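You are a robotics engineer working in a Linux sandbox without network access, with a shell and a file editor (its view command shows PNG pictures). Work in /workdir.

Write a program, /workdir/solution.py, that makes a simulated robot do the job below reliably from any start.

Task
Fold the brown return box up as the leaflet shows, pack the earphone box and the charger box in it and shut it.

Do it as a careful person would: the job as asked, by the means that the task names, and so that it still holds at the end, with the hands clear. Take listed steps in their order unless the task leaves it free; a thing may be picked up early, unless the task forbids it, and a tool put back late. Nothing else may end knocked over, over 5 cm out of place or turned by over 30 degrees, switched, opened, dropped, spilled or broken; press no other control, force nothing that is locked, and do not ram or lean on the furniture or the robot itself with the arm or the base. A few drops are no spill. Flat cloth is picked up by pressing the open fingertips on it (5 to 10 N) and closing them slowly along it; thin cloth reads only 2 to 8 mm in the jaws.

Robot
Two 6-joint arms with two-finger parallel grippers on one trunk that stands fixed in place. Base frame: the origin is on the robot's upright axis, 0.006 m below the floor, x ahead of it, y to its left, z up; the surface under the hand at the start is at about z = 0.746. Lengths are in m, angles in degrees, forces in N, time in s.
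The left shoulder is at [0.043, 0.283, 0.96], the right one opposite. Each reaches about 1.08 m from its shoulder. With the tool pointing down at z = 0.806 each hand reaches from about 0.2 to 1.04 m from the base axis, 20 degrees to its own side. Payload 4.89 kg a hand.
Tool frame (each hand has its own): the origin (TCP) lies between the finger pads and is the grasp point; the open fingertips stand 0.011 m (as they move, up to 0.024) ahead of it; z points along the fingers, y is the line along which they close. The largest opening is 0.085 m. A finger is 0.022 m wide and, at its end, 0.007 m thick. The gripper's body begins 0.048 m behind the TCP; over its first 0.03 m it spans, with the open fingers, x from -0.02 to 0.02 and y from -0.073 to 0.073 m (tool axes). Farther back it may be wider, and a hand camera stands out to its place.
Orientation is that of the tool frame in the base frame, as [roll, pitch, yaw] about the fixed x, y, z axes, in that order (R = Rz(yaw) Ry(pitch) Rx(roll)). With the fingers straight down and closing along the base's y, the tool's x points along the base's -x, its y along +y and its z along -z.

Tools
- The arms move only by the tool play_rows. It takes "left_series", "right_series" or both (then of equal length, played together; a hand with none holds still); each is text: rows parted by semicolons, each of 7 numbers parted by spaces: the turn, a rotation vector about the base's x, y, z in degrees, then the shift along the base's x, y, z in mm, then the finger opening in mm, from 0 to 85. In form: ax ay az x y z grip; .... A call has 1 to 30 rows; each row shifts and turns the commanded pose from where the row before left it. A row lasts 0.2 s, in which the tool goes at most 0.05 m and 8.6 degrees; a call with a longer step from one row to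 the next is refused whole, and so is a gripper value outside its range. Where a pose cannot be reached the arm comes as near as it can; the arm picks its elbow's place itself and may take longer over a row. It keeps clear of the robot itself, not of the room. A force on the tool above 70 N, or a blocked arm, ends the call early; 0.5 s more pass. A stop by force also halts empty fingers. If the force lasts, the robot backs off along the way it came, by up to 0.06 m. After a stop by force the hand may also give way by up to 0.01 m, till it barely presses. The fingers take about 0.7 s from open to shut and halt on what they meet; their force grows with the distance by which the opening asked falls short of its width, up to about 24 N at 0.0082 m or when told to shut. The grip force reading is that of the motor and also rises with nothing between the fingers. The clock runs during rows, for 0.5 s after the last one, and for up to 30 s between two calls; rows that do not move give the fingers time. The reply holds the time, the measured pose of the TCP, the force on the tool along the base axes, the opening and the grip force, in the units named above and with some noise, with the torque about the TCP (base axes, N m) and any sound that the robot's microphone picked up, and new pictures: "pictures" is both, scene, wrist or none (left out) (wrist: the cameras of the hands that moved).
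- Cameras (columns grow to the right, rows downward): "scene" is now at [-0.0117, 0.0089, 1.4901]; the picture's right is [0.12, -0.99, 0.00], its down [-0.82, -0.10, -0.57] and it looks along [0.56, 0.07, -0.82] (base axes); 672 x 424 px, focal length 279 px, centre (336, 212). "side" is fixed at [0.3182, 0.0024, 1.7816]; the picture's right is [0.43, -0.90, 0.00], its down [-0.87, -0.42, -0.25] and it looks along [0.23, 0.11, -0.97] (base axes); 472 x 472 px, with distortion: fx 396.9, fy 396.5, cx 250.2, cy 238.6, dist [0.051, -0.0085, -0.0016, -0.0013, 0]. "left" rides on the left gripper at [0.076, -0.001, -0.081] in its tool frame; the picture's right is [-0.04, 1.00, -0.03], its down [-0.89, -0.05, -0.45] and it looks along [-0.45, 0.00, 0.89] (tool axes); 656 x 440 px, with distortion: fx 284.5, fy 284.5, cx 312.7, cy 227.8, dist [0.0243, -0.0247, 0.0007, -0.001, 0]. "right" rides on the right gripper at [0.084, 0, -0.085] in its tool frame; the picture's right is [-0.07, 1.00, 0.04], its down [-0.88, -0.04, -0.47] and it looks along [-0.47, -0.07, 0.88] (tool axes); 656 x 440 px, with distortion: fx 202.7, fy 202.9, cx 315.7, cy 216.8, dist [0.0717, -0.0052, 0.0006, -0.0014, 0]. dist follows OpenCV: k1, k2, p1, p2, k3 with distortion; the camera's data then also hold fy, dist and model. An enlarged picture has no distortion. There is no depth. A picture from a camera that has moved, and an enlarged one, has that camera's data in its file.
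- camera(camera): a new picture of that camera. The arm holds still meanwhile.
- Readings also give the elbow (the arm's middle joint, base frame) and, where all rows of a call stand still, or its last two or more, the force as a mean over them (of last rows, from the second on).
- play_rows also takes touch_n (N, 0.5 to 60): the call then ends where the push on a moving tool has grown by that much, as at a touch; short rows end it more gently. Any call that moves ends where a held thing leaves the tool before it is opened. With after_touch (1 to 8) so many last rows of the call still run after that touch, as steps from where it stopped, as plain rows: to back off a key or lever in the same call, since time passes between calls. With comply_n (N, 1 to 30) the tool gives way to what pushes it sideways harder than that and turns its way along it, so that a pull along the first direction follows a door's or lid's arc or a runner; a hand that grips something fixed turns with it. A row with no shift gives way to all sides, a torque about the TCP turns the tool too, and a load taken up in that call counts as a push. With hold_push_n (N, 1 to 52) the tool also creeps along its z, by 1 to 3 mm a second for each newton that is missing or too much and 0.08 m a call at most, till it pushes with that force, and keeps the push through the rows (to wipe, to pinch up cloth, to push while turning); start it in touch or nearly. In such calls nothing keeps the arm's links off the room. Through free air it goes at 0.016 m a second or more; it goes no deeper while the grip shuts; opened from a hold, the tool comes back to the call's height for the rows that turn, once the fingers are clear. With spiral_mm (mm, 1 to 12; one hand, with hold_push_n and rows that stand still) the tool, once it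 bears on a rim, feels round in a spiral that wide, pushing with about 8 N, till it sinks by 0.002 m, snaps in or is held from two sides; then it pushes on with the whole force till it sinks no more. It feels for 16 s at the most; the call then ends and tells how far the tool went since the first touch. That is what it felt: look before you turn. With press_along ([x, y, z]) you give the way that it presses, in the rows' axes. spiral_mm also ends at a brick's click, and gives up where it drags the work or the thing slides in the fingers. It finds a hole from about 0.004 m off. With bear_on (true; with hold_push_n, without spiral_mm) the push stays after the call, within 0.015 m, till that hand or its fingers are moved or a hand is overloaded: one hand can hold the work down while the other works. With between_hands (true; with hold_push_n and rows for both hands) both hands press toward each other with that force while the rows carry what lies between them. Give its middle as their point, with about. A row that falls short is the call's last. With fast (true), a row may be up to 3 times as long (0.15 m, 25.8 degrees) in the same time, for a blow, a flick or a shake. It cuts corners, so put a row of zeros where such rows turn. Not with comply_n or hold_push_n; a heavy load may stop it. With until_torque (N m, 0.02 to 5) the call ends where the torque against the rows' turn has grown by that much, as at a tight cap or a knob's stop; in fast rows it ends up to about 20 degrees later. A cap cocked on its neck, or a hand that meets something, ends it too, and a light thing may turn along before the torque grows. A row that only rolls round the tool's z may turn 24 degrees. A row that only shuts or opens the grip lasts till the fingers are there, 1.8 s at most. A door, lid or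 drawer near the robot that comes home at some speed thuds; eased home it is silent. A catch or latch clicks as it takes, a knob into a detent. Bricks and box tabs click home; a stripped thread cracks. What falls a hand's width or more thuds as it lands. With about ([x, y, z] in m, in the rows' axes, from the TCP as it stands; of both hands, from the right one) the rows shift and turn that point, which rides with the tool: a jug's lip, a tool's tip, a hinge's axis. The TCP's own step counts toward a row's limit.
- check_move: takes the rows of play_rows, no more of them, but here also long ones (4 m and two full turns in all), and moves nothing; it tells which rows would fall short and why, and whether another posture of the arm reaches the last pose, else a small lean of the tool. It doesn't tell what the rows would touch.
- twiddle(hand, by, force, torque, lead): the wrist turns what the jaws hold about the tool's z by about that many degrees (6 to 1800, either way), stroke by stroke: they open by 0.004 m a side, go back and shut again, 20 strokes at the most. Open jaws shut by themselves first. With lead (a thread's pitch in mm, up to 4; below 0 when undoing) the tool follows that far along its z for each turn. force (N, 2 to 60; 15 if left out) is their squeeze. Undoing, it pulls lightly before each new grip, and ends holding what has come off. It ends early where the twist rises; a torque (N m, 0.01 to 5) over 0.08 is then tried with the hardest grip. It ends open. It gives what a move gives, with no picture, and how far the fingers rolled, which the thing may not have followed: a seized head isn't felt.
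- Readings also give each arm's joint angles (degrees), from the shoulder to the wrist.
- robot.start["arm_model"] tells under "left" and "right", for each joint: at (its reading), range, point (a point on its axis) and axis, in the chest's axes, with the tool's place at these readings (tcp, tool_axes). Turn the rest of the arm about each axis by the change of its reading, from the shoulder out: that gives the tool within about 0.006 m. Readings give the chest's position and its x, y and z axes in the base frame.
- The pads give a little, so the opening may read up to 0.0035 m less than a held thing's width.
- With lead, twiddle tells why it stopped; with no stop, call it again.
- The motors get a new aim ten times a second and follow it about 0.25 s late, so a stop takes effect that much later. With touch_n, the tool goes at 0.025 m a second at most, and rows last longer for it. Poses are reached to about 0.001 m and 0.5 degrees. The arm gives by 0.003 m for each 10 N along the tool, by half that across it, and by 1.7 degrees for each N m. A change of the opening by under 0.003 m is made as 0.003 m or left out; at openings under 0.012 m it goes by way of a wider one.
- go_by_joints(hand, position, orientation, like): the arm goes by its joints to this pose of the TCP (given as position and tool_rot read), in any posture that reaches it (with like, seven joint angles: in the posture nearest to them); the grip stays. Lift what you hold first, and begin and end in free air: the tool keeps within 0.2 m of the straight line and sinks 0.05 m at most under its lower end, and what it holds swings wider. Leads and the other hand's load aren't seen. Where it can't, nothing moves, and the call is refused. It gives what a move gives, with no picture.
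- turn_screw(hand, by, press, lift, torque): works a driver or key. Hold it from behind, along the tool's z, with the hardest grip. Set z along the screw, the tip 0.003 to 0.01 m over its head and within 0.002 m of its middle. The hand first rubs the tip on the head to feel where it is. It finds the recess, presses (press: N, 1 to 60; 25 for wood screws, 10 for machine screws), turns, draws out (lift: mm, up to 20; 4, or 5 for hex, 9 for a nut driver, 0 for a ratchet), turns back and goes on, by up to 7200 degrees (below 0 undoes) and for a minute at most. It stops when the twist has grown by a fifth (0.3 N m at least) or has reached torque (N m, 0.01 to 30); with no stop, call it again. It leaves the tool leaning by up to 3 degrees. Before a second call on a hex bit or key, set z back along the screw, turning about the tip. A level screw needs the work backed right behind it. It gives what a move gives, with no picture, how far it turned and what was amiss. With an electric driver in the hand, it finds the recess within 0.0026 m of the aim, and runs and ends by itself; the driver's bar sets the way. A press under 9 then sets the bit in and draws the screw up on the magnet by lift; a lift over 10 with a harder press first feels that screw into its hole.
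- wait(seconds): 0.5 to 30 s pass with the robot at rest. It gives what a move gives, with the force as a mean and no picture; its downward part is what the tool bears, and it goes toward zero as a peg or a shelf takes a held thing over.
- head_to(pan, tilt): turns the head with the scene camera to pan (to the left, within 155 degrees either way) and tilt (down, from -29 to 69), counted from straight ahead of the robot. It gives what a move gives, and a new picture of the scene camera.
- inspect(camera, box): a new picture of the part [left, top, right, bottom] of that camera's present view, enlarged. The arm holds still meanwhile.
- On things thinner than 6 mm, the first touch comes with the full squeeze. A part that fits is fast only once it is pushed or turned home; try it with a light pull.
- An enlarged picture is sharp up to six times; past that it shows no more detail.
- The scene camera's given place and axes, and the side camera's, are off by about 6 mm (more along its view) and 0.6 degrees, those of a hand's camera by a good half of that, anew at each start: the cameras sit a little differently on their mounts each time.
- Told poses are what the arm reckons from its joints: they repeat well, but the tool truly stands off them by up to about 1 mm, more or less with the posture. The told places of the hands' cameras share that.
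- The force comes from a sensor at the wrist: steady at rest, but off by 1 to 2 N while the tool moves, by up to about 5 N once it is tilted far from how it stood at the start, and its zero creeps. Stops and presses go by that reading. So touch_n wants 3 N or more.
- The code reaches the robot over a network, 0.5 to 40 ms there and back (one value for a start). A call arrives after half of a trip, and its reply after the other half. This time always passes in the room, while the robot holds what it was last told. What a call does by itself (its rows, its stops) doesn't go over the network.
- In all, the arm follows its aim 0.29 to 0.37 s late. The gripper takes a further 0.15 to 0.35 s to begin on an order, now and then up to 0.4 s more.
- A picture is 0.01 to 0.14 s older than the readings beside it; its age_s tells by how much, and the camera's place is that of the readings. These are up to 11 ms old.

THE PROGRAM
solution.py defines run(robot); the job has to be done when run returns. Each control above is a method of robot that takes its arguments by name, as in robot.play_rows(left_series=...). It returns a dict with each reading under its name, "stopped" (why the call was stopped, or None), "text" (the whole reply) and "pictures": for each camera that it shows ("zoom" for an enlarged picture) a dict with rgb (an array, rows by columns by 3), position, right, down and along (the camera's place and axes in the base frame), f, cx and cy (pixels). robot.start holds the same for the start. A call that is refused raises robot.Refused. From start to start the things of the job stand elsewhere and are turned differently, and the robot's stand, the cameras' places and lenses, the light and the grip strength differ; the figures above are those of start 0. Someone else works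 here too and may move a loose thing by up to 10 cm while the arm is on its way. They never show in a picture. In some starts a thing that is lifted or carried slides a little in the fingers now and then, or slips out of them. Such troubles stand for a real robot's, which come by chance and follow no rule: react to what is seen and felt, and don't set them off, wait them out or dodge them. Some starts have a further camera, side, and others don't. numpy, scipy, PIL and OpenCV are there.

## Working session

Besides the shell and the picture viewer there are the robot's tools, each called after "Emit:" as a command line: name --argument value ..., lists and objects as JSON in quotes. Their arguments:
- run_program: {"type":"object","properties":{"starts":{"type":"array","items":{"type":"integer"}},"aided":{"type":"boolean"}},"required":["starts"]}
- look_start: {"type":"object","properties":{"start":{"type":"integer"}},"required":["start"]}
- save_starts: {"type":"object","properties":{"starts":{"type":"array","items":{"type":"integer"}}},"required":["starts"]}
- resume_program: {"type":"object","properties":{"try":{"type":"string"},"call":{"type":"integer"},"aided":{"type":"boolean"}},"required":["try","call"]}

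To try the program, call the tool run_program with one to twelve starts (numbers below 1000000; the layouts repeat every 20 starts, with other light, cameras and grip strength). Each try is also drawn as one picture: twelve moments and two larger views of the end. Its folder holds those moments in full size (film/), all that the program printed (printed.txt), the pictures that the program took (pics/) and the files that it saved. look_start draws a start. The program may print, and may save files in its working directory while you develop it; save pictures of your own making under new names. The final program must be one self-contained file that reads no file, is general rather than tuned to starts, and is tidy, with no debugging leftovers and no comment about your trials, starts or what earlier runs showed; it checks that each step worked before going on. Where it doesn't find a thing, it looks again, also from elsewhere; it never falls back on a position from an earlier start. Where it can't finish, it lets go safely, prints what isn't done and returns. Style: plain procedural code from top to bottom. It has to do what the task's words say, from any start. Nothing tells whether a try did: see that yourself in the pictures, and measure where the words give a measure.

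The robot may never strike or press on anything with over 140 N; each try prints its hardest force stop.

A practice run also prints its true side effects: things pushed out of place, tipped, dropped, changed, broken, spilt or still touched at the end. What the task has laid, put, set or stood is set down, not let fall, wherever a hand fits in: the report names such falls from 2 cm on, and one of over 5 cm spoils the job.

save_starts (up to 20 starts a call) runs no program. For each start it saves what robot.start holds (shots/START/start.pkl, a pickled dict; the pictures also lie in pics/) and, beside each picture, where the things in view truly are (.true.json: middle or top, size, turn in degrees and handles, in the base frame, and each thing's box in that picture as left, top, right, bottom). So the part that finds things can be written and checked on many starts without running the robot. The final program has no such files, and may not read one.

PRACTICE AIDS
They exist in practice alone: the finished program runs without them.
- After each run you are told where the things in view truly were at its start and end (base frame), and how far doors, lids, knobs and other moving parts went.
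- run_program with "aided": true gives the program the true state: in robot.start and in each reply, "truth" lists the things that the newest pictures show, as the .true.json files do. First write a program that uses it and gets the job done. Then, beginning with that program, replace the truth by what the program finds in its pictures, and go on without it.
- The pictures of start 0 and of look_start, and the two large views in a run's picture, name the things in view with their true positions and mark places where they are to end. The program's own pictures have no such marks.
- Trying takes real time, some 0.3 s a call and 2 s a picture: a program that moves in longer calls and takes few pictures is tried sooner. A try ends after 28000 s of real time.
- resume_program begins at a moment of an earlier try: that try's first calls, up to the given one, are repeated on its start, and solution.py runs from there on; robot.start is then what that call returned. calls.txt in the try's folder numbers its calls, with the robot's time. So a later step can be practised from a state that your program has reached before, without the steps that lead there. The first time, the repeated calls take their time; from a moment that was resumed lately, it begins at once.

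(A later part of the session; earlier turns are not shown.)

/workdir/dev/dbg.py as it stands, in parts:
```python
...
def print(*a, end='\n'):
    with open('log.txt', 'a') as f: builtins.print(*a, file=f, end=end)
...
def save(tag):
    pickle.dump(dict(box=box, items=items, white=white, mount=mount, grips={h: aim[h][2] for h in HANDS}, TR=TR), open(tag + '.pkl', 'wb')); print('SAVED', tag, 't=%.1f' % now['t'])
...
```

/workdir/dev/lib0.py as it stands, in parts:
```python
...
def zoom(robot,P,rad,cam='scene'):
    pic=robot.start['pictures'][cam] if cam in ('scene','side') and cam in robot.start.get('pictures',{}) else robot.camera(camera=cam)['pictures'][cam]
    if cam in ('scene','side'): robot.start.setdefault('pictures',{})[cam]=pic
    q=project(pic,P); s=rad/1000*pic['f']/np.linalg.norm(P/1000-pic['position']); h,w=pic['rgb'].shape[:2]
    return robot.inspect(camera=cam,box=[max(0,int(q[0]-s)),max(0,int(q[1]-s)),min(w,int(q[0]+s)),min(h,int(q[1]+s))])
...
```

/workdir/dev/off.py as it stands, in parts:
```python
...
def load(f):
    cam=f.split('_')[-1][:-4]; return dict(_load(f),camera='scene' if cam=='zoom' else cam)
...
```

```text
truly, at the end (base frame, m): brown return box middle [0.462, 0.007, 0.74], turned -91.0 degrees; earphone box middle [0.467, 0.046, 0.751], turned -90.0 degrees; brown return box inside top [0.464, 0.007, 0.742], turned -91.0 degrees; charger box middle [0.466, -0.023, 0.75], turned -90.0 degrees; teal t-shirt middle [0.594, -0.505, 0.779], its own corners (two of the hem, then the upper outer ends) [[0.583, -0.47, 0.744], [0.568, -0.493, 0.744], [0.609, -0.578, 0.744], [0.53, -0.403, 0.744]], the middle of its top edge [0.624, -0.452, 0.746], 19% lying open; returns basket middle [0.589, -0.499, 0.762], turned -92.0 degrees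; green plug middle [0.508, 0.611, 0.744], turned -91.0 degrees; green lead middle [0.405, 0.667, 0.741]; brown return box left side middle [0.463, 0.088, 0.769], turned to 90.0 degrees (shut 90.0, open 0.0); brown return box left lid wing middle [0.467, 0.082, 0.775], turned to 95.1 degrees (shut 90.0, open 0.0); brown return box right side middle [0.462, -0.074, 0.769], turned to 90.0 degrees (shut 90.0, open 0.0); brown return box right lid wing middle [0.465, -0.065, 0.776], turned to 102.4 degrees (shut 90.0, open 0.0); brown return box left front ear middle [0.388, 0.061, 0.769], turned to 89.6 degrees (shut 90.0, open 0.0); brown return box right front ear middle [0.387, -0.046, 0.769], turned to 89.6 degrees (shut 90.0, open 0.0); green plug middle [0.555, 0.714, 0.744], turned -79.0 degrees; brown return box left back ear middle [0.538, 0.058, 0.769], turned to 89.5 degrees (shut 90.0, open 0.0)
truly, parts that move: brown return box right back ear turns from 90 (shut) to 0 (open) degrees: 0 at the start, -77.2 to 161.8 on the way, 89.5 at the end; brown return box right lid wing turns from 90 (shut) to 0 (open) degrees: 0 at the start, 0 to 172 on the way, 102.4 at the end; brown return box right side turns from 90 (shut) to 0 (open) degrees: -0 at the start, -0 to 160.6 on the way, 90 at the end; brown return box back wall turns from 90 (shut) to 0 (open) degrees: -0 at the start, -0.1 to 90.4 on the way, 87.8 at the end; brown return box lid turns from 90 (shut) to 0 (open) degrees: 0 at the start, -0.7 to 92.3 on the way, 92.3 at the end; brown return box right front ear turns from 90 (shut) to 0 (open) degrees: -0 at the start, -77.4 to 157.2 on the way, 89.6 at the end; brown return box left back ear turns from 90 (shut) to 0 (open) degrees: 0 at the start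, -77.1 to 161.1 on the way, 89.5 at the end; brown return box lid flap turns from 90 (shut) to 0 (open) degrees: 0 at the start, 0 to 111.4 on the way, 87.5 at the end

start 47615: the program ran to its end; ended at 920 s after 374 calls; force stops 0; side effects: none; picture: runs/061_start47615/film.png
truly, at the start (base frame, m): brown return box middle [0.517, 0.0, 0.734], turned -94.0 degrees; earphone box middle [0.442, 0.229, 0.741], turned 141.0 degrees; brown return box inside top [0.519, 0.0, 0.735], turned -94.0 degrees; charger box middle [0.526, -0.217, 0.741], turned 137.0 degrees; brown return box right side middle [0.509, -0.112, 0.734], turned to -0.0 degrees (shut 90.0, open 0.0); brown return box right back ear middle [0.612, -0.12, 0.734], turned to 0.0 degrees (shut 90.0, open 0.0); brown return box right front ear middle [0.407, -0.104, 0.734], turned to -0.0 degrees (shut 90.0, open 0.0); brown return box right lid wing middle [0.718, -0.117, 0.734], turned to 0.0 degrees (shut 90.0, open 0.0); brown return box back wall middle [0.622, -0.008, 0.734], turned to -0.0 degrees (shut 90.0, open 0.0); brown return box left side middle [0.526, 0.112, 0.734], turned to -0.0 degrees (shut 90.0, open 0.0); brown return box front wall middle [0.413, 0.008, 0.734], turned to -0.0 degrees (shut 90.0, open 0.0); brown return box left back ear middle [0.629, 0.104, 0.734], turned to 0.0 degrees (shut 90.0, open 0.0); brown return box left front ear middle [0.424, 0.12, 0.734], turned to -0.0 degrees (shut 90.0, open 0.0); brown return box wall top middle [0.381, 0.011, 0.734], turned to -0.0 degrees (shut 90.0, open 0.0); brown return box lid middle [0.722, -0.016, 0.734], turned to 0.0 degrees (shut 90.0, open 0.0); brown return box inner wall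 middle [0.351, 0.013, 0.734], turned to -0.0 degrees (shut 90.0, open 0.0)
truly, at the end (base frame, m): brown return box middle [0.466, -0.002, 0.734], turned -91.0 degrees; earphone box middle [0.47, 0.032, 0.744], turned 89.0 degrees; brown return box inside top [0.468, -0.002, 0.735], turned -91.0 degrees; charger box middle [0.471, -0.034, 0.744], turned 89.0 degrees; green lead middle [0.443, 0.558, 0.735]; green plug middle [0.571, 0.512, 0.737], turned -102.0 degrees; green plug middle [0.57, 0.578, 0.737], turned -96.0 degrees; black lead middle [0.434, 0.689, 0.735]; brown return box right side middle [0.465, -0.086, 0.762], turned to 90.0 degrees (shut 90.0, open 0.0); brown return box left side middle [0.467, 0.083, 0.762], turned to 89.5 degrees (shut 90.0, open 0.0); brown return box right lid wing middle [0.469, -0.077, 0.768], turned to 102.4 degrees (shut 90.0, open 0.0); brown return box left lid wing middle [0.471, 0.076, 0.768], turned to 95.7 degrees (shut 90.0, open 0.0); black plug middle [0.539, 0.673, 0.737], turned -67.0 degrees; brown return box right front ear middle [0.391, -0.056, 0.762], turned to 89.6 degrees (shut 90.0, open 0.0); brown return box left front ear middle [0.393, 0.055, 0.762], turned to 89.6 degrees (shut 90.0, open 0.0); brown return box right back ear middle [0.539, -0.058, 0.762], turned to 89.5 degrees (shut 90.0, open 0.0)
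truly, parts that move: brown return box right side turns from 90 (shut) to 0 (open) degrees: -0 at the start, -0 to 160.4 on the way, 90 at the end; brown return box right back ear turns from 90 (shut) to 0 (open) degrees: 0 at the start, -76.7 to 163.8 on the way, 89.5 at the end; brown return box right front ear turns from 90 (shut) to 0 (open) degrees: -0 at the start, -77 to 156.7 on the way, 89.6 at the end; brown return box right lid wing turns from 90 (shut) to 0 (open) degrees: 0 at the start, 0 to 172 on the way, 102.4 at the end; brown return box back wall turns from 90 (shut) to 0 (open) degrees: -0 at the start, -0.3 to 90.4 on the way, 87.8 at the end; brown return box left side turns from 90 (shut) to 0 (open) degrees: -0 at the start, -0 to 160.3 on the way, 89.5 at the end; brown return box front wall turns from 90 (shut) to 0 (open) degrees: -0 at the start, -0.1 to 90.5 on the way, 89.5 at the end; brown return box left back ear turns from 90 (shut) to 0 (open) degrees: 0 at the start, -76.3 to 162.6 on the way, 89.5 at the end

start 48717: the program ran to its end; ended at 974 s after 394 calls; force stops 0; side effects: none; picture: runs/061_start48717/film.png
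truly, at the start (base frame, m): brown return box middle [0.506, -0.069, 0.751], turned -124.0 degrees; earphone box middle [0.501, 0.235, 0.759], turned 0.0 degrees; brown return box inside top [0.507, -0.07, 0.753], turned -124.0 degrees; charger box middle [0.399, -0.236, 0.759], turned -144.0 degrees; brown return box right lid wing middle [0.605, -0.268, 0.751], turned to 0.0 degrees (shut 90.0, open 0.0); brown return box right back ear middle [0.519, -0.222, 0.751], turned to 0.0 degrees (shut 90.0, open 0.0); leaflet middle [0.955, 0.19, 0.882], turned -89.0 degrees; brown return box left side middle [0.573, 0.03, 0.751], turned to 0.0 degrees (shut 90.0, open 0.0); brown return box lid middle [0.664, -0.177, 0.751], turned to 0.0 degrees (shut 90.0, open 0.0); brown return box left front ear middle [0.489, 0.087, 0.751], turned to -0.0 degrees (shut 90.0, open 0.0); brown return box back wall middle [0.587, -0.124, 0.751], turned to -0.0 degrees (shut 90.0, open 0.0); brown return box right side middle [0.438, -0.167, 0.751], turned to 0.0 degrees (shut 90.0, open 0.0); brown return box lid flap middle [0.738, -0.227, 0.751], turned to 0.0 degrees (shut 90.0, open 0.0); brown return box left back ear middle [0.654, -0.025, 0.751], turned to 0.0 degrees (shut 90.0, open 0.0); brown return box left lid wing middle [0.728, -0.089, 0.751], turned to 0.0 degrees (shut 90.0, open 0.0); brown return box right front ear middle [0.355, -0.11, 0.751], turned to -0.0 degrees (shut 90.0, open 0.0)
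truly, at the end (base frame, m): brown return box middle [0.475, -0.019, 0.751], turned -91.0 degrees; earphone box middle [0.48, 0.026, 0.762], turned -91.0 degrees; brown return box inside top [0.477, -0.019, 0.753], turned -91.0 degrees; charger box middle [0.481, -0.038, 0.762], turned -90.0 degrees; green lead middle [0.502, 0.577, 0.752]; teal t-shirt middle [0.587, -0.621, 0.789], its own corners (two of the hem, then the upper outer ends) [[0.579, -0.586, 0.755], [0.562, -0.608, 0.755], [0.596, -0.696, 0.754], [0.531, -0.515, 0.754]], the middle of its top edge [0.621, -0.571, 0.757], 19% lying open; brown return box right side middle [0.473, -0.113, 0.776], turned to 89.8 degrees (shut 90.0, open 0.0); returns basket middle [0.583, -0.615, 0.771], turned -97.0 degrees; brown return box right lid wing middle [0.477, -0.105, 0.783], turned to 101.9 degrees (shut 90.0, open 0.0); green plug middle [0.642, 0.576, 0.755], turned -86.0 degrees; brown return box right front ear middle [0.403, -0.08, 0.776], turned to 89.6 degrees (shut 90.0, open 0.0); brown return box left side middle [0.477, 0.076, 0.776], turned to 89.8 degrees (shut 90.0, open 0.0); brown return box left lid wing middle [0.481, 0.069, 0.782], turned to 95.9 degrees (shut 90.0, open 0.0); brown return box right back ear middle [0.543, -0.087, 0.776], turned to 89.4 degrees (shut 90.0, open 0.0); green plug middle [0.6, 0.663, 0.755], turned -51.0 degrees; brown return box left front ear middle [0.406, 0.046, 0.776], turned to 89.6 degrees (shut 90.0, open 0.0)
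truly, parts that move: brown return box right lid wing turns from 90 (shut) to 0 (open) degrees: 0 at the start, 0 to 172 on the way, 101.9 at the end; brown return box right back ear turns from 90 (shut) to 0 (open) degrees: 0 at the start, -76.2 to 163.2 on the way, 89.4 at the end; brown return box left side turns from 90 (shut) to 0 (open) degrees: 0 at the start, 0 to 159.3 on the way, 89.8 at the end; brown return box lid turns from 90 (shut) to 0 (open) degrees: 0 at the start, -0.4 to 92.6 on the way, 92.6 at the end; brown return box left front ear turns from 90 (shut) to 0 (open) degrees: -0 at the start, -73.7 to 161 on the way, 89.6 at the end; brown return box back wall turns from 90 (shut) to 0 (open) degrees: -0 at the start, -0.4 to 90.5 on the way, 87.5 at the end; brown return box right side turns from 90 (shut) to 0 (open) degrees: 0 at the start, 0 to 160 on the way, 89.8 at the end; brown return box lid flap turns from 90 (shut) to 0 (open) degrees: 0 at the start, 0 to 112.5 on the way, 87.1 at the end

start 49809: the program ran to its end; ended at 861 s after 351 calls; force stops 0; side effects: none; picture: runs/061_start49809/film.png
truly, at the start (base frame, m): brown return box middle [0.484, -0.076, 0.739], turned -116.0 degrees; earphone box middle [0.348, 0.297, 0.747], turned -93.0 degrees; brown return box inside top [0.485, -0.076, 0.74], turned -116.0 degrees; charger box middle [0.462, -0.283, 0.746], turned 43.0 degrees; brown return box right back ear middle [0.52, -0.223, 0.739], turned to 0.0 degrees (shut 90.0, open 0.0); brown return box right lid wing middle [0.611, -0.255, 0.739], turned to 0.0 degrees (shut 90.0, open 0.0); brown return box left front ear middle [0.446, 0.072, 0.739], turned to -0.0 degrees (shut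 90.0, open 0.0); brown return box left side middle [0.534, 0.03, 0.739], turned to -0.0 degrees (shut 90.0, open 0.0); brown return box back wall middle [0.571, -0.118, 0.739], turned to -0.0 degrees (shut 90.0, open 0.0); brown return box right side middle [0.433, -0.181, 0.739], turned to -0.0 degrees (shut 90.0, open 0.0); brown return box lid middle [0.654, -0.158, 0.739], turned to -0.0 degrees (shut 90.0, open 0.0); leaflet middle [0.799, 0.22, 0.87], turned -71.0 degrees; brown return box left back ear middle [0.621, -0.012, 0.739], turned to 0.0 degrees (shut 90.0, open 0.0); brown return box lid flap middle [0.733, -0.196, 0.739], turned to 0.0 degrees (shut 90.0, open 0.0); brown return box right front ear middle [0.344, -0.138, 0.739], turned to -0.0 degrees (shut 90.0, open 0.0); brown return box front wall middle [0.396, -0.033, 0.739], turned to -0.0 degrees (shut 90.0, open 0.0)
truly, at the end (base frame, m): brown return box middle [0.447, -0.051, 0.739], turned -99.0 degrees; earphone box middle [0.456, -0.007, 0.75], turned -99.0 degrees; brown return box inside top [0.449, -0.051, 0.74], turned -99.0 degrees; charger box middle [0.446, -0.078, 0.749], turned 81.0 degrees; green plug middle [0.442, 0.505, 0.742], turned -124.0 degrees; green lead middle [0.358, 0.62, 0.74]; brown return box right side middle [0.432, -0.14, 0.765], turned to 90.0 degrees (shut 90.0, open 0.0); brown return box right lid wing middle [0.438, -0.132, 0.771], turned to 102.4 degrees (shut 90.0, open 0.0); teal t-shirt middle [0.61, -0.598, 0.777], its own corners (two of the hem, then the upper outer ends) [[0.597, -0.564, 0.743], [0.584, -0.588, 0.743], [0.63, -0.67, 0.742], [0.54, -0.501, 0.742]], the middle of its top edge [0.637, -0.543, 0.744], 19% lying open; green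 plug middle [0.505, 0.636, 0.742], turned -119.0 degrees; brown return box right back ear middle [0.504, -0.122, 0.765], turned to 89.5 degrees (shut 90.0, open 0.0); returns basket middle [0.605, -0.593, 0.758], turned -88.0 degrees; brown return box right front ear middle [0.371, -0.099, 0.765], turned to 89.6 degrees (shut 90.0, open 0.0); brown return box lid middle [0.454, -0.052, 0.791], turned to 93.0 degrees (shut 90.0, open 0.0); black plug middle [0.409, 0.726, 0.742], turned -143.0 degrees; brown return box wall top middle [0.38, -0.04, 0.791], turned to 94.0 degrees (shut 90.0, open 0.0)
truly, parts that move: brown return box right back ear turns from 90 (shut) to 0 (open) degrees: 0 at the start, -77.7 to 161.9 on the way, 89.5 at the end; brown return box right lid wing turns from 90 (shut) to 0 (open) degrees: 0 at the start, 0 to 172 on the way, 102.4 at the end; brown return box left front ear turns from 90 (shut) to 0 (open) degrees: -0 at the start, -75.4 to 157.2 on the way, 89.6 at the end; brown return box left side turns from 90 (shut) to 0 (open) degrees: -0 at the start, -0 to 159.9 on the way, 90 at the end; brown return box back wall turns from 90 (shut) to 0 (open) degrees: -0 at the start, -0.2 to 90.5 on the way, 87.7 at the end; brown return box right side turns from 90 (shut) to 0 (open) degrees: -0 at the start, -0 to 160.7 on the way, 90 at the end; brown return box lid turns from 90 (shut) to 0 (open) degrees: -0 at the start, -0.6 to 93 on the way, 93 at the end; brown return box left back ear turns from 90 (shut) to 0 (open) degrees: 0 at the start, -75.4 to 161.2 on the way, 89.5 at the end

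start 50919: the program ran to its end; ended at 966 s after 397 calls; force stops 0; side effects: none; picture: runs/061_start50919/film.png
truly, at the start (base frame, m): brown return box middle [0.48, -0.02, 0.739], turned -102.0 degrees; earphone box middle [0.492, 0.275, 0.747], turned 111.0 degrees; brown return box inside top [0.482, -0.021, 0.74], turned -102.0 degrees; charger box middle [0.413, -0.307, 0.746], turned -137.0 degrees; brown return box left side middle [0.503, 0.086, 0.739], turned to -0.0 degrees (shut 90.0, open 0.0); brown return box left back ear middle [0.605, 0.064, 0.739], turned to 0.0 degrees (shut 90.0, open 0.0); brown return box left front ear middle [0.402, 0.107, 0.739], turned to -0.0 degrees (shut 90.0, open 0.0); green plug middle [0.519, 0.512, 0.742], turned -92.0 degrees; brown return box right lid wing middle [0.663, -0.158, 0.739], turned to 0.0 degrees (shut 90.0, open 0.0); brown return box right back ear middle [0.56, -0.148, 0.739], turned to 0.0 degrees (shut 90.0, open 0.0); brown return box left lid wing middle [0.704, 0.032, 0.739], turned to 0.0 degrees (shut 90.0, open 0.0); teal t-shirt middle [0.642, -0.653, 0.777], its own corners (two of the hem, then the upper outer ends) [[0.631, -0.619, 0.743], [0.617, -0.642, 0.743], [0.658, -0.727, 0.743], [0.578, -0.552, 0.742]], the middle of its top edge [0.673, -0.6, 0.745], 19% lying open; leaflet middle [0.912, 0.141, 0.87], turned -82.0 degrees; brown return box right side middle [0.458, -0.126, 0.739], turned to -0.0 degrees (shut 90.0, open 0.0); brown return box back wall middle [0.583, -0.042, 0.739], turned to -0.0 degrees (shut 90.0, open 0.0); green lead middle [0.402, 0.547, 0.74]
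truly, at the end (base frame, m): brown return box middle [0.456, -0.1, 0.739], turned -94.0 degrees; earphone box middle [0.462, -0.064, 0.75], turned 85.0 degrees; brown return box inside top [0.458, -0.1, 0.74], turned -94.0 degrees; charger box middle [0.457, -0.133, 0.749], turned -94.0 degrees; green lead middle [0.402, 0.547, 0.74]; green plug middle [0.519, 0.512, 0.742], turned -92.0 degrees; brown return box right side middle [0.45, -0.181, 0.765], turned to 89.7 degrees (shut 90.0, open 0.0); brown return box right lid wing middle [0.454, -0.173, 0.772], turned to 102.2 degrees (shut 90.0, open 0.0); brown return box right front ear middle [0.377, -0.148, 0.765], turned to 89.6 degrees (shut 90.0, open 0.0); green plug middle [0.538, 0.598, 0.742], turned -77.0 degrees; brown return box right back ear middle [0.527, -0.158, 0.765], turned to 89.5 degrees (shut 90.0, open 0.0); brown return box lid middle [0.463, -0.1, 0.792], turned to 92.0 degrees (shut 90.0, open 0.0); brown return box wall top middle [0.381, -0.094, 0.791], turned to 93.8 degrees (shut 90.0, open 0.0); brown return box lid flap middle [0.389, -0.095, 0.771], turned to 87.7 degrees (shut 90.0, open 0.0); brown return box inner wall middle [0.385, -0.094, 0.765], turned to 85.4 degrees (shut 90.0, open 0.0); brown return box front wall middle [0.378, -0.094, 0.765], turned to 89.5 degrees (shut 90.0, open 0.0)
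truly, parts that move: brown return box left side turns from 90 (shut) to 0 (open) degrees: -0 at the start, -0 to 160.3 on the way, 89.7 at the end; brown return box left back ear turns from 90 (shut) to 0 (open) degrees: 0 at the start, -76.5 to 161.6 on the way, 89.5 at the end; brown return box left front ear turns from 90 (shut) to 0 (open) degrees: -0 at the start, -76.5 to 157.4 on the way, 89.6 at the end; brown return box right lid wing turns from 90 (shut) to 0 (open) degrees: 0 at the start, 0 to 172 on the way, 102.2 at the end; brown return box right back ear turns from 90 (shut) to 0 (open) degrees: 0 at the start, -75.8 to 161.6 on the way, 89.5 at the end; brown return box left lid wing turns from 90 (shut) to 0 (open) degrees: 0 at the start, 0 to 172 on the way, 95.5 at the end; brown return box right side turns from 90 (shut) to 0 (open) degrees: -0 at the start, -0 to 160.1 on the way, 89.7 at the end; brown return box back wall turns from 90 (shut) to 0 (open) degrees: -0 at the start, -0.3 to 90.5 on the way, 87.6 at the end

start 51022: the program ran to its end; ended at 944 s after 391 calls; force stops 0; side effects: none; picture: runs/061_start51022/film.png
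truly, at the start (base frame, m): brown return box middle [0.54, 0.098, 0.746], turned -101.0 degrees; earphone box middle [0.625, 0.422, 0.754], turned 65.0 degrees; brown return box inside top [0.542, 0.097, 0.748], turned -101.0 degrees; charger box middle [0.619, -0.115, 0.754], turned 178.0 degrees; brown return box right side middle [0.518, -0.02, 0.746], turned to -0.0 degrees (shut 90.0, open 0.0); brown return box right back ear middle [0.616, -0.038, 0.746], turned to 0.0 degrees (shut 90.0, open 0.0); green plug middle [0.611, 0.649, 0.75], turned -90.0 degrees; brown return box right front ear middle [0.42, -0.002, 0.746], turned to -0.0 degrees (shut 90.0, open 0.0); green plug middle [0.617, 0.667, 0.75], turned -100.0 degrees; brown return box right lid wing middle [0.716, -0.045, 0.746], turned to 0.0 degrees (shut 90.0, open 0.0); brown return box back wall middle [0.639, 0.079, 0.746], turned to -0.0 degrees (shut 90.0, open 0.0); green lead middle [0.488, 0.676, 0.747]; brown return box front wall middle [0.442, 0.116, 0.746], turned to -0.0 degrees (shut 90.0, open 0.0); brown return box lid middle [0.732, 0.062, 0.746], turned to -0.0 degrees (shut 90.0, open 0.0); black plug middle [0.624, 0.756, 0.749], turned -79.0 degrees; brown return box wall top middle [0.412, 0.121, 0.746], turned to -0.0 degrees (shut 90.0, open 0.0)
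truly, at the end (base frame, m): brown return box middle [0.489, 0.038, 0.746], turned -92.0 degrees; earphone box middle [0.492, 0.081, 0.757], turned 89.0 degrees; brown return box inside top [0.491, 0.038, 0.748], turned -92.0 degrees; charger box middle [0.492, 0.011, 0.757], turned 89.0 degrees; brown return box left side middle [0.491, 0.13, 0.774], turned to 90.0 degrees (shut 90.0, open 0.0); brown return box left lid wing middle [0.495, 0.124, 0.78], turned to 95.9 degrees (shut 90.0, open 0.0); brown return box left front ear middle [0.421, 0.101, 0.774], turned to 89.6 degrees (shut 90.0, open 0.0); green lead middle [0.488, 0.676, 0.747]; brown return box left back ear middle [0.56, 0.099, 0.774], turned to 89.5 degrees (shut 90.0, open 0.0); brown return box wall top middle [0.419, 0.04, 0.801], turned to 94.0 degrees (shut 90.0, open 0.0); green plug middle [0.611, 0.649, 0.75], turned -90.0 degrees; teal t-shirt middle [0.746, -0.492, 0.785], its own corners (two of the hem, then the upper outer ends) [[0.734, -0.458, 0.751], [0.72, -0.482, 0.751], [0.765, -0.565, 0.75], [0.678, -0.395, 0.75]], the middle of its top edge [0.774, -0.437, 0.753], 19% lying open; brown return box right side middle [0.486, -0.054, 0.774], turned to 90.0 degrees (shut 90.0, open 0.0); brown return box lid middle [0.496, 0.038, 0.8], turned to 92.7 degrees (shut 90.0, open 0.0); brown return box lid flap middle [0.427, 0.04, 0.777], turned to 87.0 degrees (shut 90.0, open 0.0); brown return box front wall middle [0.416, 0.04, 0.774], turned to 89.5 degrees (shut 90.0, open 0.0)
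truly, parts that move: brown return box right side turns from 90 (shut) to 0 (open) degrees: -0 at the start, -0 to 160.5 on the way, 90 at the end; brown return box right back ear turns from 90 (shut) to 0 (open) degrees: 0 at the start, -76.9 to 162.7 on the way, 89.5 at the end; brown return box right front ear turns from 90 (shut) to 0 (open) degrees: -0 at the start, -77.2 to 156.6 on the way, 89.6 at the end; brown return box right lid wing turns from 90 (shut) to 0 (open) degrees: 0 at the start, 0 to 172 on the way, 102.4 at the end; brown return box back wall turns from 90 (shut) to 0 (open) degrees: -0 at the start, -0.3 to 90.4 on the way, 87.8 at the end; brown return box front wall turns from 90 (shut) to 0 (open) degrees: -0 at the start, -0.1 to 90.5 on the way, 89.5 at the end; brown return box lid turns from 90 (shut) to 0 (open) degrees: -0 at the start, -0.7 to 92.7 on the way, 92.7 at the end; brown return box wall top turns from 90 (shut) to 0 (open) degrees: -0 at the start, -0 to 96.9 on the way, 94 at the end

start 52128: the program ran to its end; ended at 899 s after 357 calls; force stops 0; side effects: none; picture: runs/061_start52128/film.png
truly, at the start (base frame, m): brown return box middle [0.469, 0.06, 0.737], turned -125.0 degrees; earphone box middle [0.514, 0.327, 0.745], turned -156.0 degrees; brown return box inside top [0.471, 0.059, 0.739], turned -125.0 degrees; charger box middle [0.463, -0.217, 0.744], turned 28.0 degrees; brown return box left front ear middle [0.449, 0.217, 0.737], turned to -0.0 degrees (shut 90.0, open 0.0); brown return box left side middle [0.536, 0.157, 0.737], turned to -0.0 degrees (shut 90.0, open 0.0); brown return box right lid wing middle [0.585, -0.149, 0.737], turned to 0.0 degrees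 (shut 90.0, open 0.0); brown return box right back ear middle [0.489, -0.096, 0.737], turned to 0.0 degrees (shut 90.0, open 0.0); green plug middle [0.606, 0.58, 0.741], turned -79.0 degrees; brown return box lid middle [0.643, -0.059, 0.737], turned to 0.0 degrees (shut 90.0, open 0.0); brown return box left back ear middle [0.622, 0.098, 0.737], turned to 0.0 degrees (shut 90.0, open 0.0); brown return box back wall middle [0.558, -0.001, 0.737], turned to -0.0 degrees (shut 90.0, open 0.0); brown return box front wall middle [0.38, 0.122, 0.737], turned to -0.0 degrees (shut 90.0, open 0.0); brown return box wall top middle [0.353, 0.14, 0.737], turned to -0.0 degrees (shut 90.0, open 0.0); brown return box right side middle [0.402, -0.037, 0.737], turned to -0.0 degrees (shut 90.0, open 0.0); brown return box inner wall middle [0.327, 0.158, 0.737], turned to 0.0 degrees (shut 90.0, open 0.0)
truly, at the end (base frame, m): brown return box middle [0.451, 0.022, 0.737], turned -95.0 degrees; earphone box middle [0.458, 0.062, 0.748], turned 85.0 degrees; brown return box inside top [0.453, 0.022, 0.739], turned -95.0 degrees; charger box middle [0.454, -0.009, 0.747], turned 85.0 degrees; teal t-shirt middle [0.574, -0.553, 0.776], its own corners (two of the hem, then the upper outer ends) [[0.566, -0.517, 0.741], [0.55, -0.539, 0.741], [0.584, -0.627, 0.741], [0.519, -0.446, 0.741]], the middle of its top edge [0.609, -0.502, 0.743], 19% lying open; returns basket middle [0.57, -0.546, 0.758], turned -97.0 degrees; green lead middle [0.47, 0.615, 0.738]; brown return box left side middle [0.459, 0.11, 0.766], turned to 89.9 degrees (shut 90.0, open 0.0); green plug middle [0.606, 0.58, 0.741], turned -79.0 degrees; brown return box left lid wing middle [0.462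, 0.103, 0.773], turned to 96.0 degrees (shut 90.0, open 0.0); brown return box left front ear middle [0.381, 0.087, 0.766], turned to 89.6 degrees (shut 90.0, open 0.0); green plug middle [0.587, 0.649, 0.741], turned -102.0 degrees; brown return box right side middle [0.444, -0.066, 0.766], turned to 89.8 degrees (shut 90.0, open 0.0); brown return box right lid wing middle [0.448, -0.057, 0.773], turned to 102.4 degrees (shut 90.0, open 0.0); brown return box left back ear middle [0.532, 0.074, 0.766], turned to 89.5 degrees (shut 90.0, open 0.0); brown return box wall top middle [0.376, 0.029, 0.795], turned to 93.6 degrees (shut 90.0, open 0.0)
truly, parts that move: brown return box left front ear turns from 90 (shut) to 0 (open) degrees: -0 at the start, -76.5 to 157.7 on the way, 89.6 at the end; brown return box left side turns from 90 (shut) to 0 (open) degrees: -0 at the start, -0 to 160.4 on the way, 89.9 at the end; brown return box right lid wing turns from 90 (shut) to 0 (open) degrees: 0 at the start, 0 to 172 on the way, 102.4 at the end; brown return box right back ear turns from 90 (shut) to 0 (open) degrees: 0 at the start, -76.6 to 162 on the way, 89.5 at the end; brown return box lid turns from 90 (shut) to 0 (open) degrees: 0 at the start, -1.3 to 92.2 on the way, 92.2 at the end; brown return box left back ear turns from 90 (shut) to 0 (open) degrees: 0 at the start, -76.3 to 162.6 on the way, 89.5 at the end; brown return box back wall turns from 90 (shut) to 0 (open) degrees: -0 at the start, -0.3 to 90.4 on the way, 87.9 at the end; brown return box front wall turns from 90 (shut) to 0 (open) degrees: -0 at the start, -0.1 to 90.5 on the way, 89.5 at the end
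```

```bash
cd /workdir; wc -c runs/061_*/printed.txt; cmp solution.py final_061.py && cmp solution.py runs/061_start41021/solution.py && echo same; python3 - <<'EOF'
from PIL import Image, ImageDraw
import glob
ds=sorted(glob.glob('runs/061_*'))
im=Image.new('RGB',(1400,840))
for i,d in enumerate(ds):
    f=sorted(glob.glob(d+'/film/*.png'))[-1]; p=Image.open(f); w,h=p.size
    c=p.crop((int(w*.33),int(h*.30),int(w*.70),int(h*.72))).resize((350,280),Image.LANCZOS)
    ImageDraw.Draw(c).text((4,4),d[-5:],fill='yellow'); im.paste(c,(i%4*350,i//4*280))
im.save('tmp/ends061.png')
for d in ds:
    segs=[];n=0
    for l in open(d+'/calls.txt'):
        k=l.split()[3]
        if k=='inspect':
            if n: segs.append(n)
            n=0
        else: n+=1
    print(d[-5:],' '.join(str(s) for s in segs if s>4))
EOF
```

```text
0 runs/061_start41021/printed.txt
0 runs/061_start42104/printed.txt
0 runs/061_start43207/printed.txt
0 runs/061_start44310/printed.txt
0 runs/061_start45412/printed.txt
0 runs/061_start46514/printed.txt
0 runs/061_start47615/printed.txt
0 runs/061_start48717/printed.txt
0 runs/061_start49809/printed.txt
0 runs/061_start50919/printed.txt
0 runs/061_start51022/printed.txt
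0 runs/061_start52128/printed.txt
0 total
same
41021 15 15 14 9 6 9 22 19 6 5 14 16 14 10 10 20
42104 15 16 15 9 6 9 22 14 19 6 5 15 15 14 10 10 20
43207 15 14 15 9 6 9 22 14 18 6 5 15 15 16 10 10 20
44310 15 15 15 9 6 9 21 21 6 5 14 15 14 10 10 20
45412 15 16 15 9 6 9 21 19 6 5 15 16 15 10 10 20
46514 15 16 15 9 6 9 20 19 6 5 15 15 15 11 8 11 11 8 9 10 10 20
47615 15 14 15 9 6 9 22 19 6 5 15 15 14 10 10 20
48717 15 16 16 9 6 9 22 14 14 20 6 5 15 15 15 10 10 20
49809 15 16 15 9 6 9 22 20 6 5 14 15 15 10 10 20
50919 15 15 16 9 6 9 22 14 19 6 5 15 15 16 11 10 20
51022 15 16 16 9 6 9 22 19 6 5 15 14 14 11 10 20
52128 15 16 15 9 6 9 22 19 6 6 16 15 16 10 10 20
```

View /workdir/tmp/ends061.png

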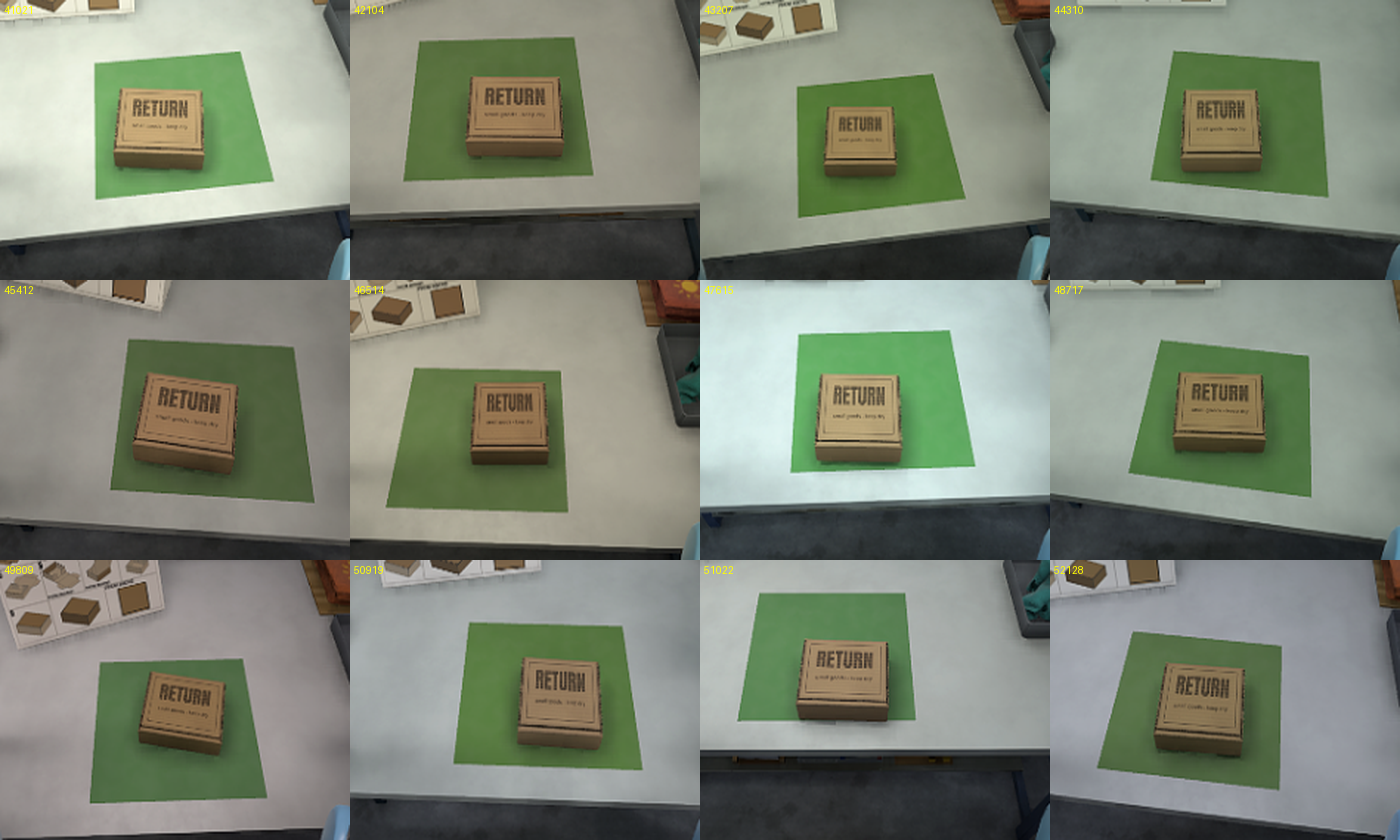

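View /workdir/runs/061_start46514/film.png

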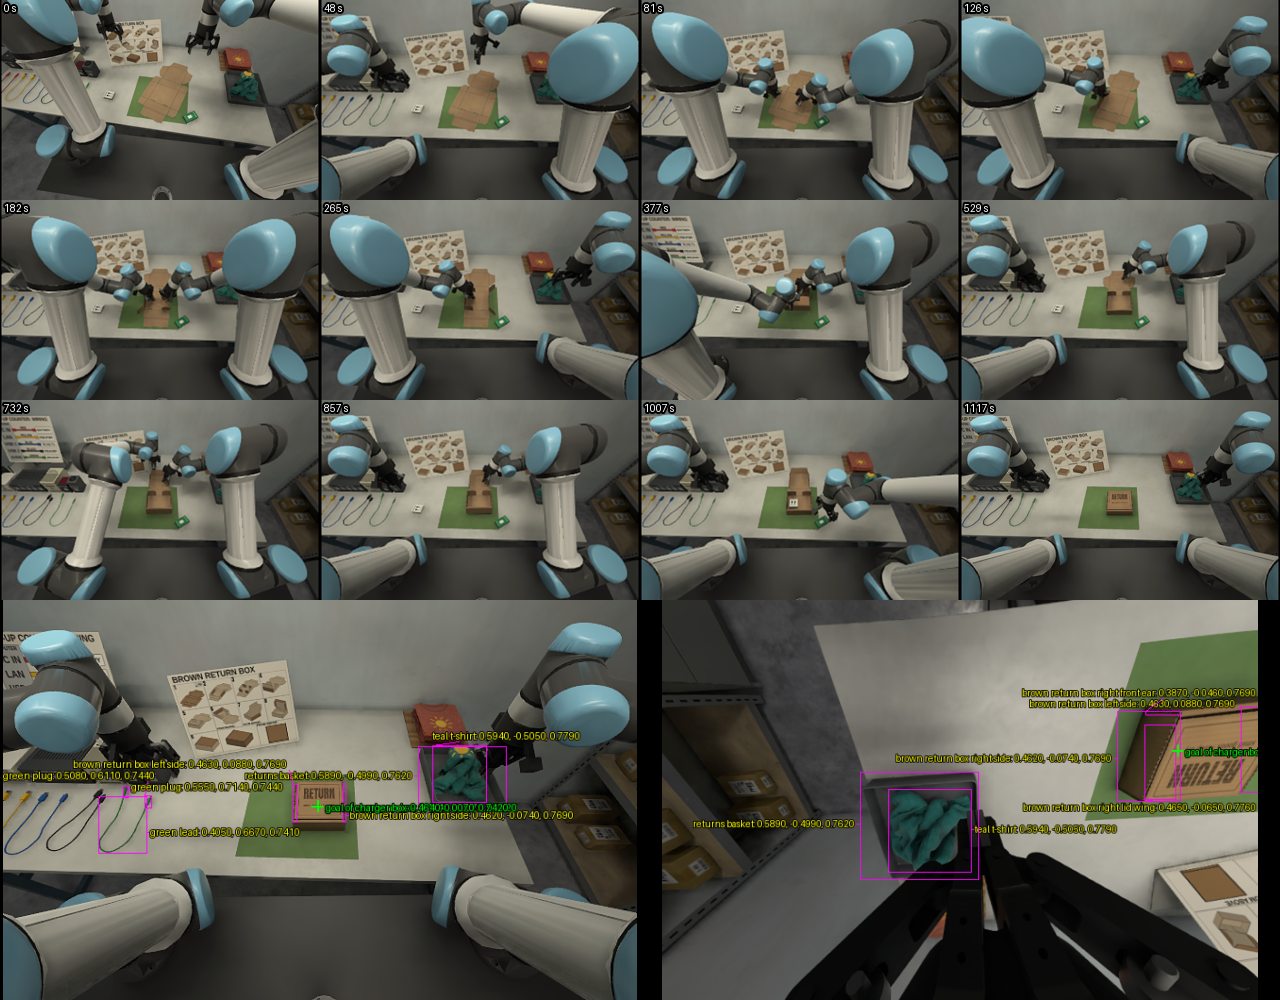

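```bash
cd /workdir && python3 - <<'EOF'
L=[l.split() for l in open('runs/061_start46514/calls.txt')]
out='';last=0;ins=False
for n,t,_,k in L:
    t=float(t)
    if 520<t<975:
        if k=='inspect':
            out+=('i' if ins else f'\n[{n} {t:.0f}] i'); ins=True
        else: out+=' %.1f'%(t-last); ins=False
    last=t
print(out)
EOF
ls runs/061_start46514/pics/*.png | wc -l; python3 -c "
import json,glob
print(open(sorted(glob.glob('/workdir/runs/061_start46514/pics/*.json'))[-1]).read()[:600])"; sed -n '/^def read_crease/,/^def /p;/^def review(/,/^def /p' dev/find.py | grep -v '#DBG'
```

```text
 3.8
[215 523] iiiii 4.8 3.5 2.4
[223 535] i 4.1 3.6 1.8 1.4 1.2 1.2 5.4 2.5 2.0 4.6 6.6 3.6 3.6 3.3 4.5
[239 584] i 5.3 3.5 2.4
[243 595] i 4.1 3.7 2.7 1.4 1.2 1.2 5.4 1.6 2.0 4.6 6.6 3.6 3.8 4.5 4.1
[259 646] i 4.9 3.7 2.4
[263 657] i 4.8 3.7 1.8 1.4 1.3 1.1 5.5 1.6 1.8 4.8 6.6 3.6 3.6 3.7 4.4
[279 707] iiiii 4.6 3.7 2.4
[287 718] i 5.0 3.9 1.8 1.4 1.2 1.4 1.2 5.4 2.0 4.7 4.4
[299 751] iiiii 5.7 3.8 2.4
[307 764] i 7.0 1.4 4.8 6.6 3.6 3.7 3.5 4.6
[316 800] iiiii 4.7 3.8 2.4
[324 812] i 5.8 3.6 1.8 1.4 1.2 1.4 1.2 5.4 2.0 4.0 4.4
[336 844] iiiii 4.8 3.5 2.4
[344 857] i 5.1 3.6 1.8 1.4 1.4 1.4 1.3 5.4 2.0 4.6 4.4
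[356 889] iiiii 4.9 3.6 2.5
[364 902] i 6.9 2.2 4.8 6.7 3.6 3.6 4.4 4.4
[373 939] iiiiiiii 0.6 2.9
[383 945] iii 1.7
[387 946] ii 0.1 2.2 6.6 1.4 1.2 1.4 2.0 1.4 2.0
[398 965] iiiiiiiii 0.6 2.1
[409 969] iii 1.9
[413 971] ii 0.1 2.2
151
{"position": [0.4999, 0.3177, 1.0944], "right": [0.9982, -0.0577, -0.0168], "down": [-0.0472, -0.9256, 0.3755], "along": [-0.0371, -0.374, -0.9267], "f": 250.4, "cx": 320.3, "cy": 206.8, "fy": 250.2, "dist": [0.0585, -0.0197, 0.0001, -0.0001, 0], "model": "radial", "age_s": 0.042}
def review(robot, shapes=({},)):
    """Take both hands away, so that the tray stands flat, and look at the box."""
    stand_back(robot)
    box.update({"base": 0, "back wall": box["base"] + box["back wall"]})
    return locate(robot, shapes)


def read_shape(view, shapes):
def read_crease(view, name, angles=range(0, 101, 10)):
    read_shape(view, [{name: angle} for angle in (box.get(name, 0), *angles)])
    return box[name]


def earphone_drawing(state):
```

```bash
cd /workdir && python3 - <<'EOF'
import glob,json,numpy as np
from PIL import Image, ImageDraw
d='runs/061_start46514'
L=[l.split() for l in open(d+'/calls.txt')]
ins=[int(l[0]) for l in L if l[3]=='inspect']
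z=sorted(glob.glob(d+'/pics/*zoom.png'))
print(len(ins),len(z))
m=dict(zip(ins[::-1],z[::-1]))
im=Image.new('RGB',(1600,900))
for i,c in enumerate((263,279,287,299,307,316,324,336,344,356,364,373)):
    j=json.load(open(m[c][:-3]+'json')); P=np.array([0.76,0.0,0.75])-j['position']
    s=j['f']/(P@j['along']); x=j['cx']+s*(P@j['right']); y=j['cy']+s*(P@j['down'])
    p=Image.open(m[c]).crop((int(x-.14*s),int(y-.09*s),int(x+.14*s),int(y+.12*s))).resize((400,300),Image.LANCZOS)
    ImageDraw.Draw(p).text((4,4),str(c),fill='red'); im.paste(p,(i%4*400,i//4*300))
im.save('tmp/flap.png'); print({c:m[c][-12:-9] for c in (263,279,287,299,307,316,324,336,344,356,364,373)})
EOF
sed -n '/^def fit_carton/,/^def read_crease/p' dev/find.py | grep -v '#DBG'
```

```text
135 135
{263: '306', 279: '323', 287: '331', 299: '344', 307: '352', 316: '362', 324: '371', 336: '383', 344: '392', 356: '404', 364: '413', 373: '422'}
def fit_carton(view, state, radius):
    """The return box's pose and crease angles as a picture shows them, and how well they fit."""
    yaws = range(-9, 10, 3) if radius < 100 else range(-48, 49, 3)
    score, state = search(view, state, lambda s: [(carton(s), 1)], brownness, radius, yaws, 3)
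    if score < 0.55:
        return 0, state
    bent = {name: 4 for name in state if name.endswith(("base", "side", "ear", "wall", "lid", "wing", "flap")) and state[name]}
    support, state = refine([view], state, carton, brownness, dict(bent, x=10, y=10, yaw=3))
    return score * support, state


def locate(robot, shapes=({},)):
    """Find where the return box stands, and which of some sets of crease angles it has. Returns the picture."""
    corners = np.vstack([solid for shape in shapes for solid in carton({**box, **shape})])
    for view, state, radius in viewpoints(robot, dict(box), corners):
        fit, state = max((fit_carton(view, {**state, **shape}, radius) for shape in shapes), key=lambda pair: pair[0])
        if fit > 0.6:
            box.update(state)
            now["hands then"] = {hand: measured(hand)[0] for hand in HANDS}
            return view
    raise Trouble("the return box is not to be seen")


def review(robot, shapes=({},)):
    """Take both hands away, so that the tray stands flat, and look at the box."""
    stand_back(robot)
    box.update({"base": 0, "back wall": box["base"] + box["back wall"]})
    return locate(robot, shapes)


def read_shape(view, shapes):
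    """Note the one of the sets of crease angles that explains the card in a picture best."""
    colour = colours(view, np.dstack(np.meshgrid(*map(np.arange, view["rgb"].shape[1::-1]))))
    card = np.where(brownness(colour) > 0.5, 1.0, -1.0 * (brightness(colour) > 0.3))

    def score(shape):
        covered = paint(np.zeros(card.shape), [project(view, solid) for solid in carton({**box, **shape})])
        return np.sum(card * covered) - covered.sum() / 15000 * sum(abs(shape[name] - box.get(name, 0)) for name in shape)

    box.update(max(shapes, key=score))


def read_crease(view, name, angles=range(0, 101, 10)):
```

View /workdir/tmp/flap.png

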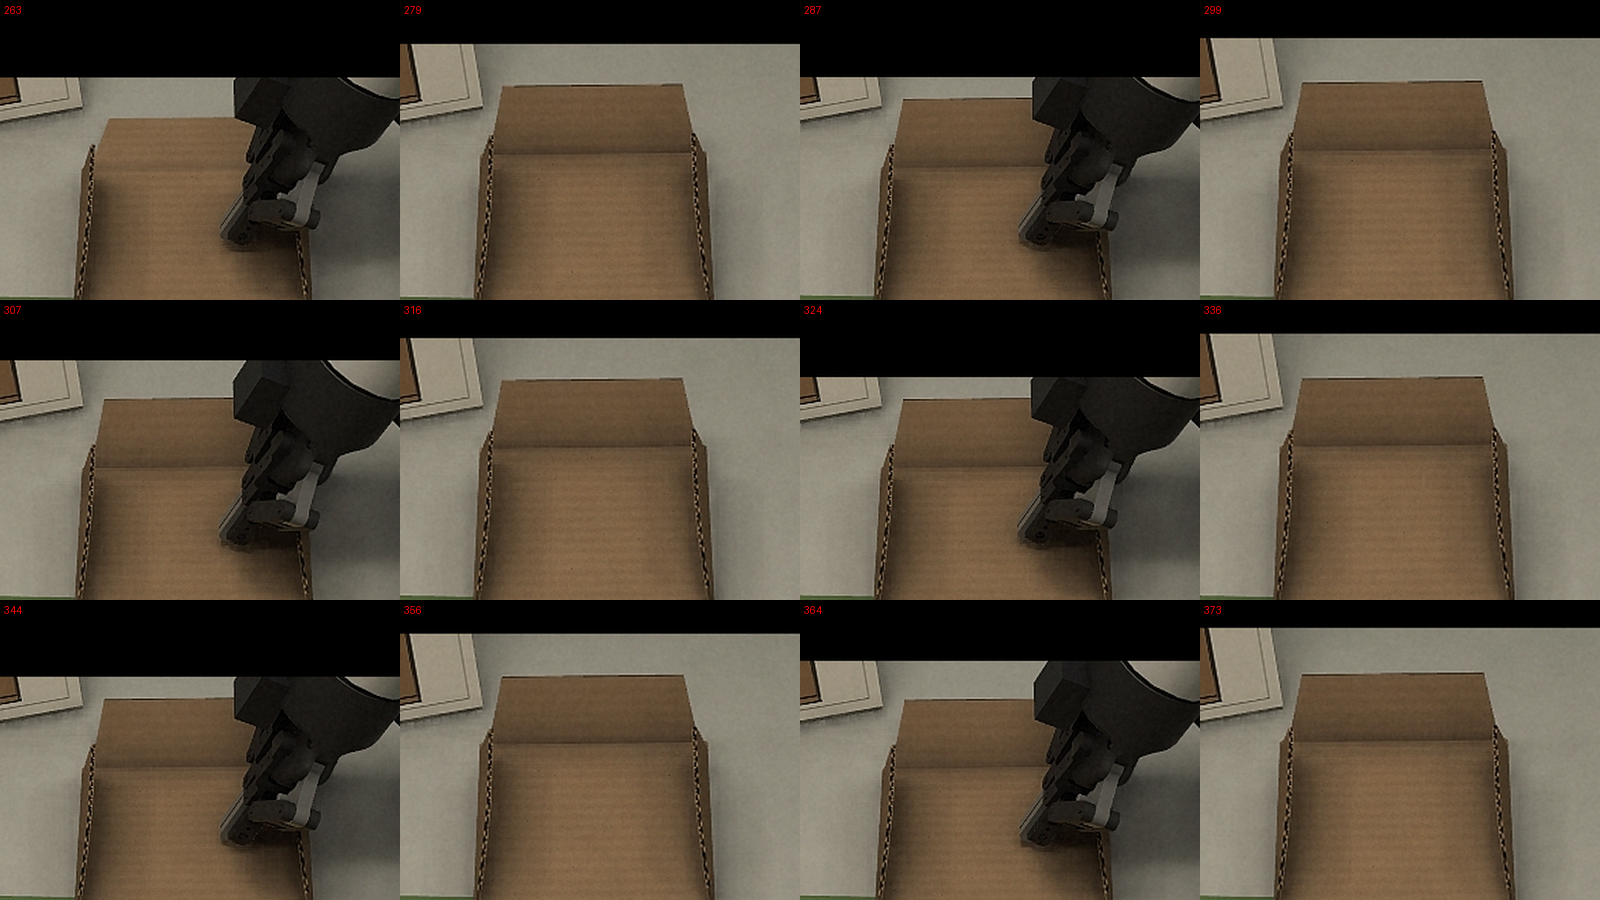

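```bash
cd /workdir; sed -n '/^def from_above/,/^def /p' dev/see.py dev/find.py; grep -o "room: cost.*" runs/047_start{63,71,77}/log.txt | awk -F: '{a[$1]=$0} END{for(k in a) print a[k]}'; grep -h "^survey" runs/047_start*/log.txt | cut -c1-80
```

```text
def from_above(robot, hand, place, yaw):
    """A picture by a hand's camera, with the open hand high over a place."""
    stand_back(robot, [OTHER[hand]])
    goal = lambda angle: (np.append(place[:2], box["z"] + 275), turn(UP, angle) @ FINGERS_DOWN, 85)
    halfway = (yaw + Rotation.from_matrix(measured(hand)[1] @ FINGERS_DOWN).as_rotvec(degrees=True)[2]) / 2
    play(robot, {hand: over(hand, goal(halfway), 220) + [goal(yaw)] * 3}, step=45, swing=8.5)
    return look(robot, hand)


def viewpoints(robot, state, corners):
runs/047_start77/log.txt:room: cost 2 at 498 -28 0 -> 0 at 490 -10 0
runs/047_start63/log.txt:room: cost 1 at 468 -29 0 -> 0 at 470 -10 0
runs/047_start71/log.txt:room: cost 12 at 497 -40 -8 -> 0 at 470 -20 0
survey 0.99 x=529.0 y=8.8 z=746.3 yaw=-16.0 W=184.5 D=145.3 H=55.8 base=0.0 back
survey 0.98 x=443.6 y=-49.0 z=745.5 yaw=-28.2 W=185.6 D=155.9 H=55.8 base=0.0 ba
survey 0.97 x=573.7 y=31.4 z=746.6 yaw=9.5 W=189.8 D=140.5 H=50.4 base=0.0 back 
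survey 0.99 x=465.6 y=-11.4 z=736.4 yaw=3.8 W=161.4 D=138.8 H=51.5 base=0.0 back
survey 1.00 x=515.3 y=-31.5 z=734.4 yaw=16.9 W=165.8 D=153.9 H=52.1 base=0.0 bac
survey 0.98 x=531.2 y=-46.0 z=738.5 yaw=-27.1 W=168.0 D=145.0 H=54.3 base=0.0 ba
survey 0.99 x=514.6 y=-63.2 z=747.0 yaw=-20.9 W=184.3 D=145.5 H=55.4 base=0.0 ba
survey 1.00 x=505.3 y=-37.0 z=734.8 yaw=32.2 W=172.8 D=135.3 H=48.3 base=0.0 bac
survey 0.99 x=481.8 y=49.8 z=739.0 yaw=-19.4 W=162.5 D=155.9 H=57.5 base=0.0 bac
survey 0.98 x=516.5 y=0.5 z=732.2 yaw=-4.3 W=168.2 D=154.0 H=56.4 base=0.0 back 
survey 0.97 x=505.6 y=-68.6 z=749.1 yaw=-34.4 W=188.3 D=146.2 H=50.7 base=0.0 ba
survey 0.95 x=480.6 y=-19.6 z=737.9 yaw=-12.0 W=163.0 D=156.3 H=53.5 base=0.0 ba
```

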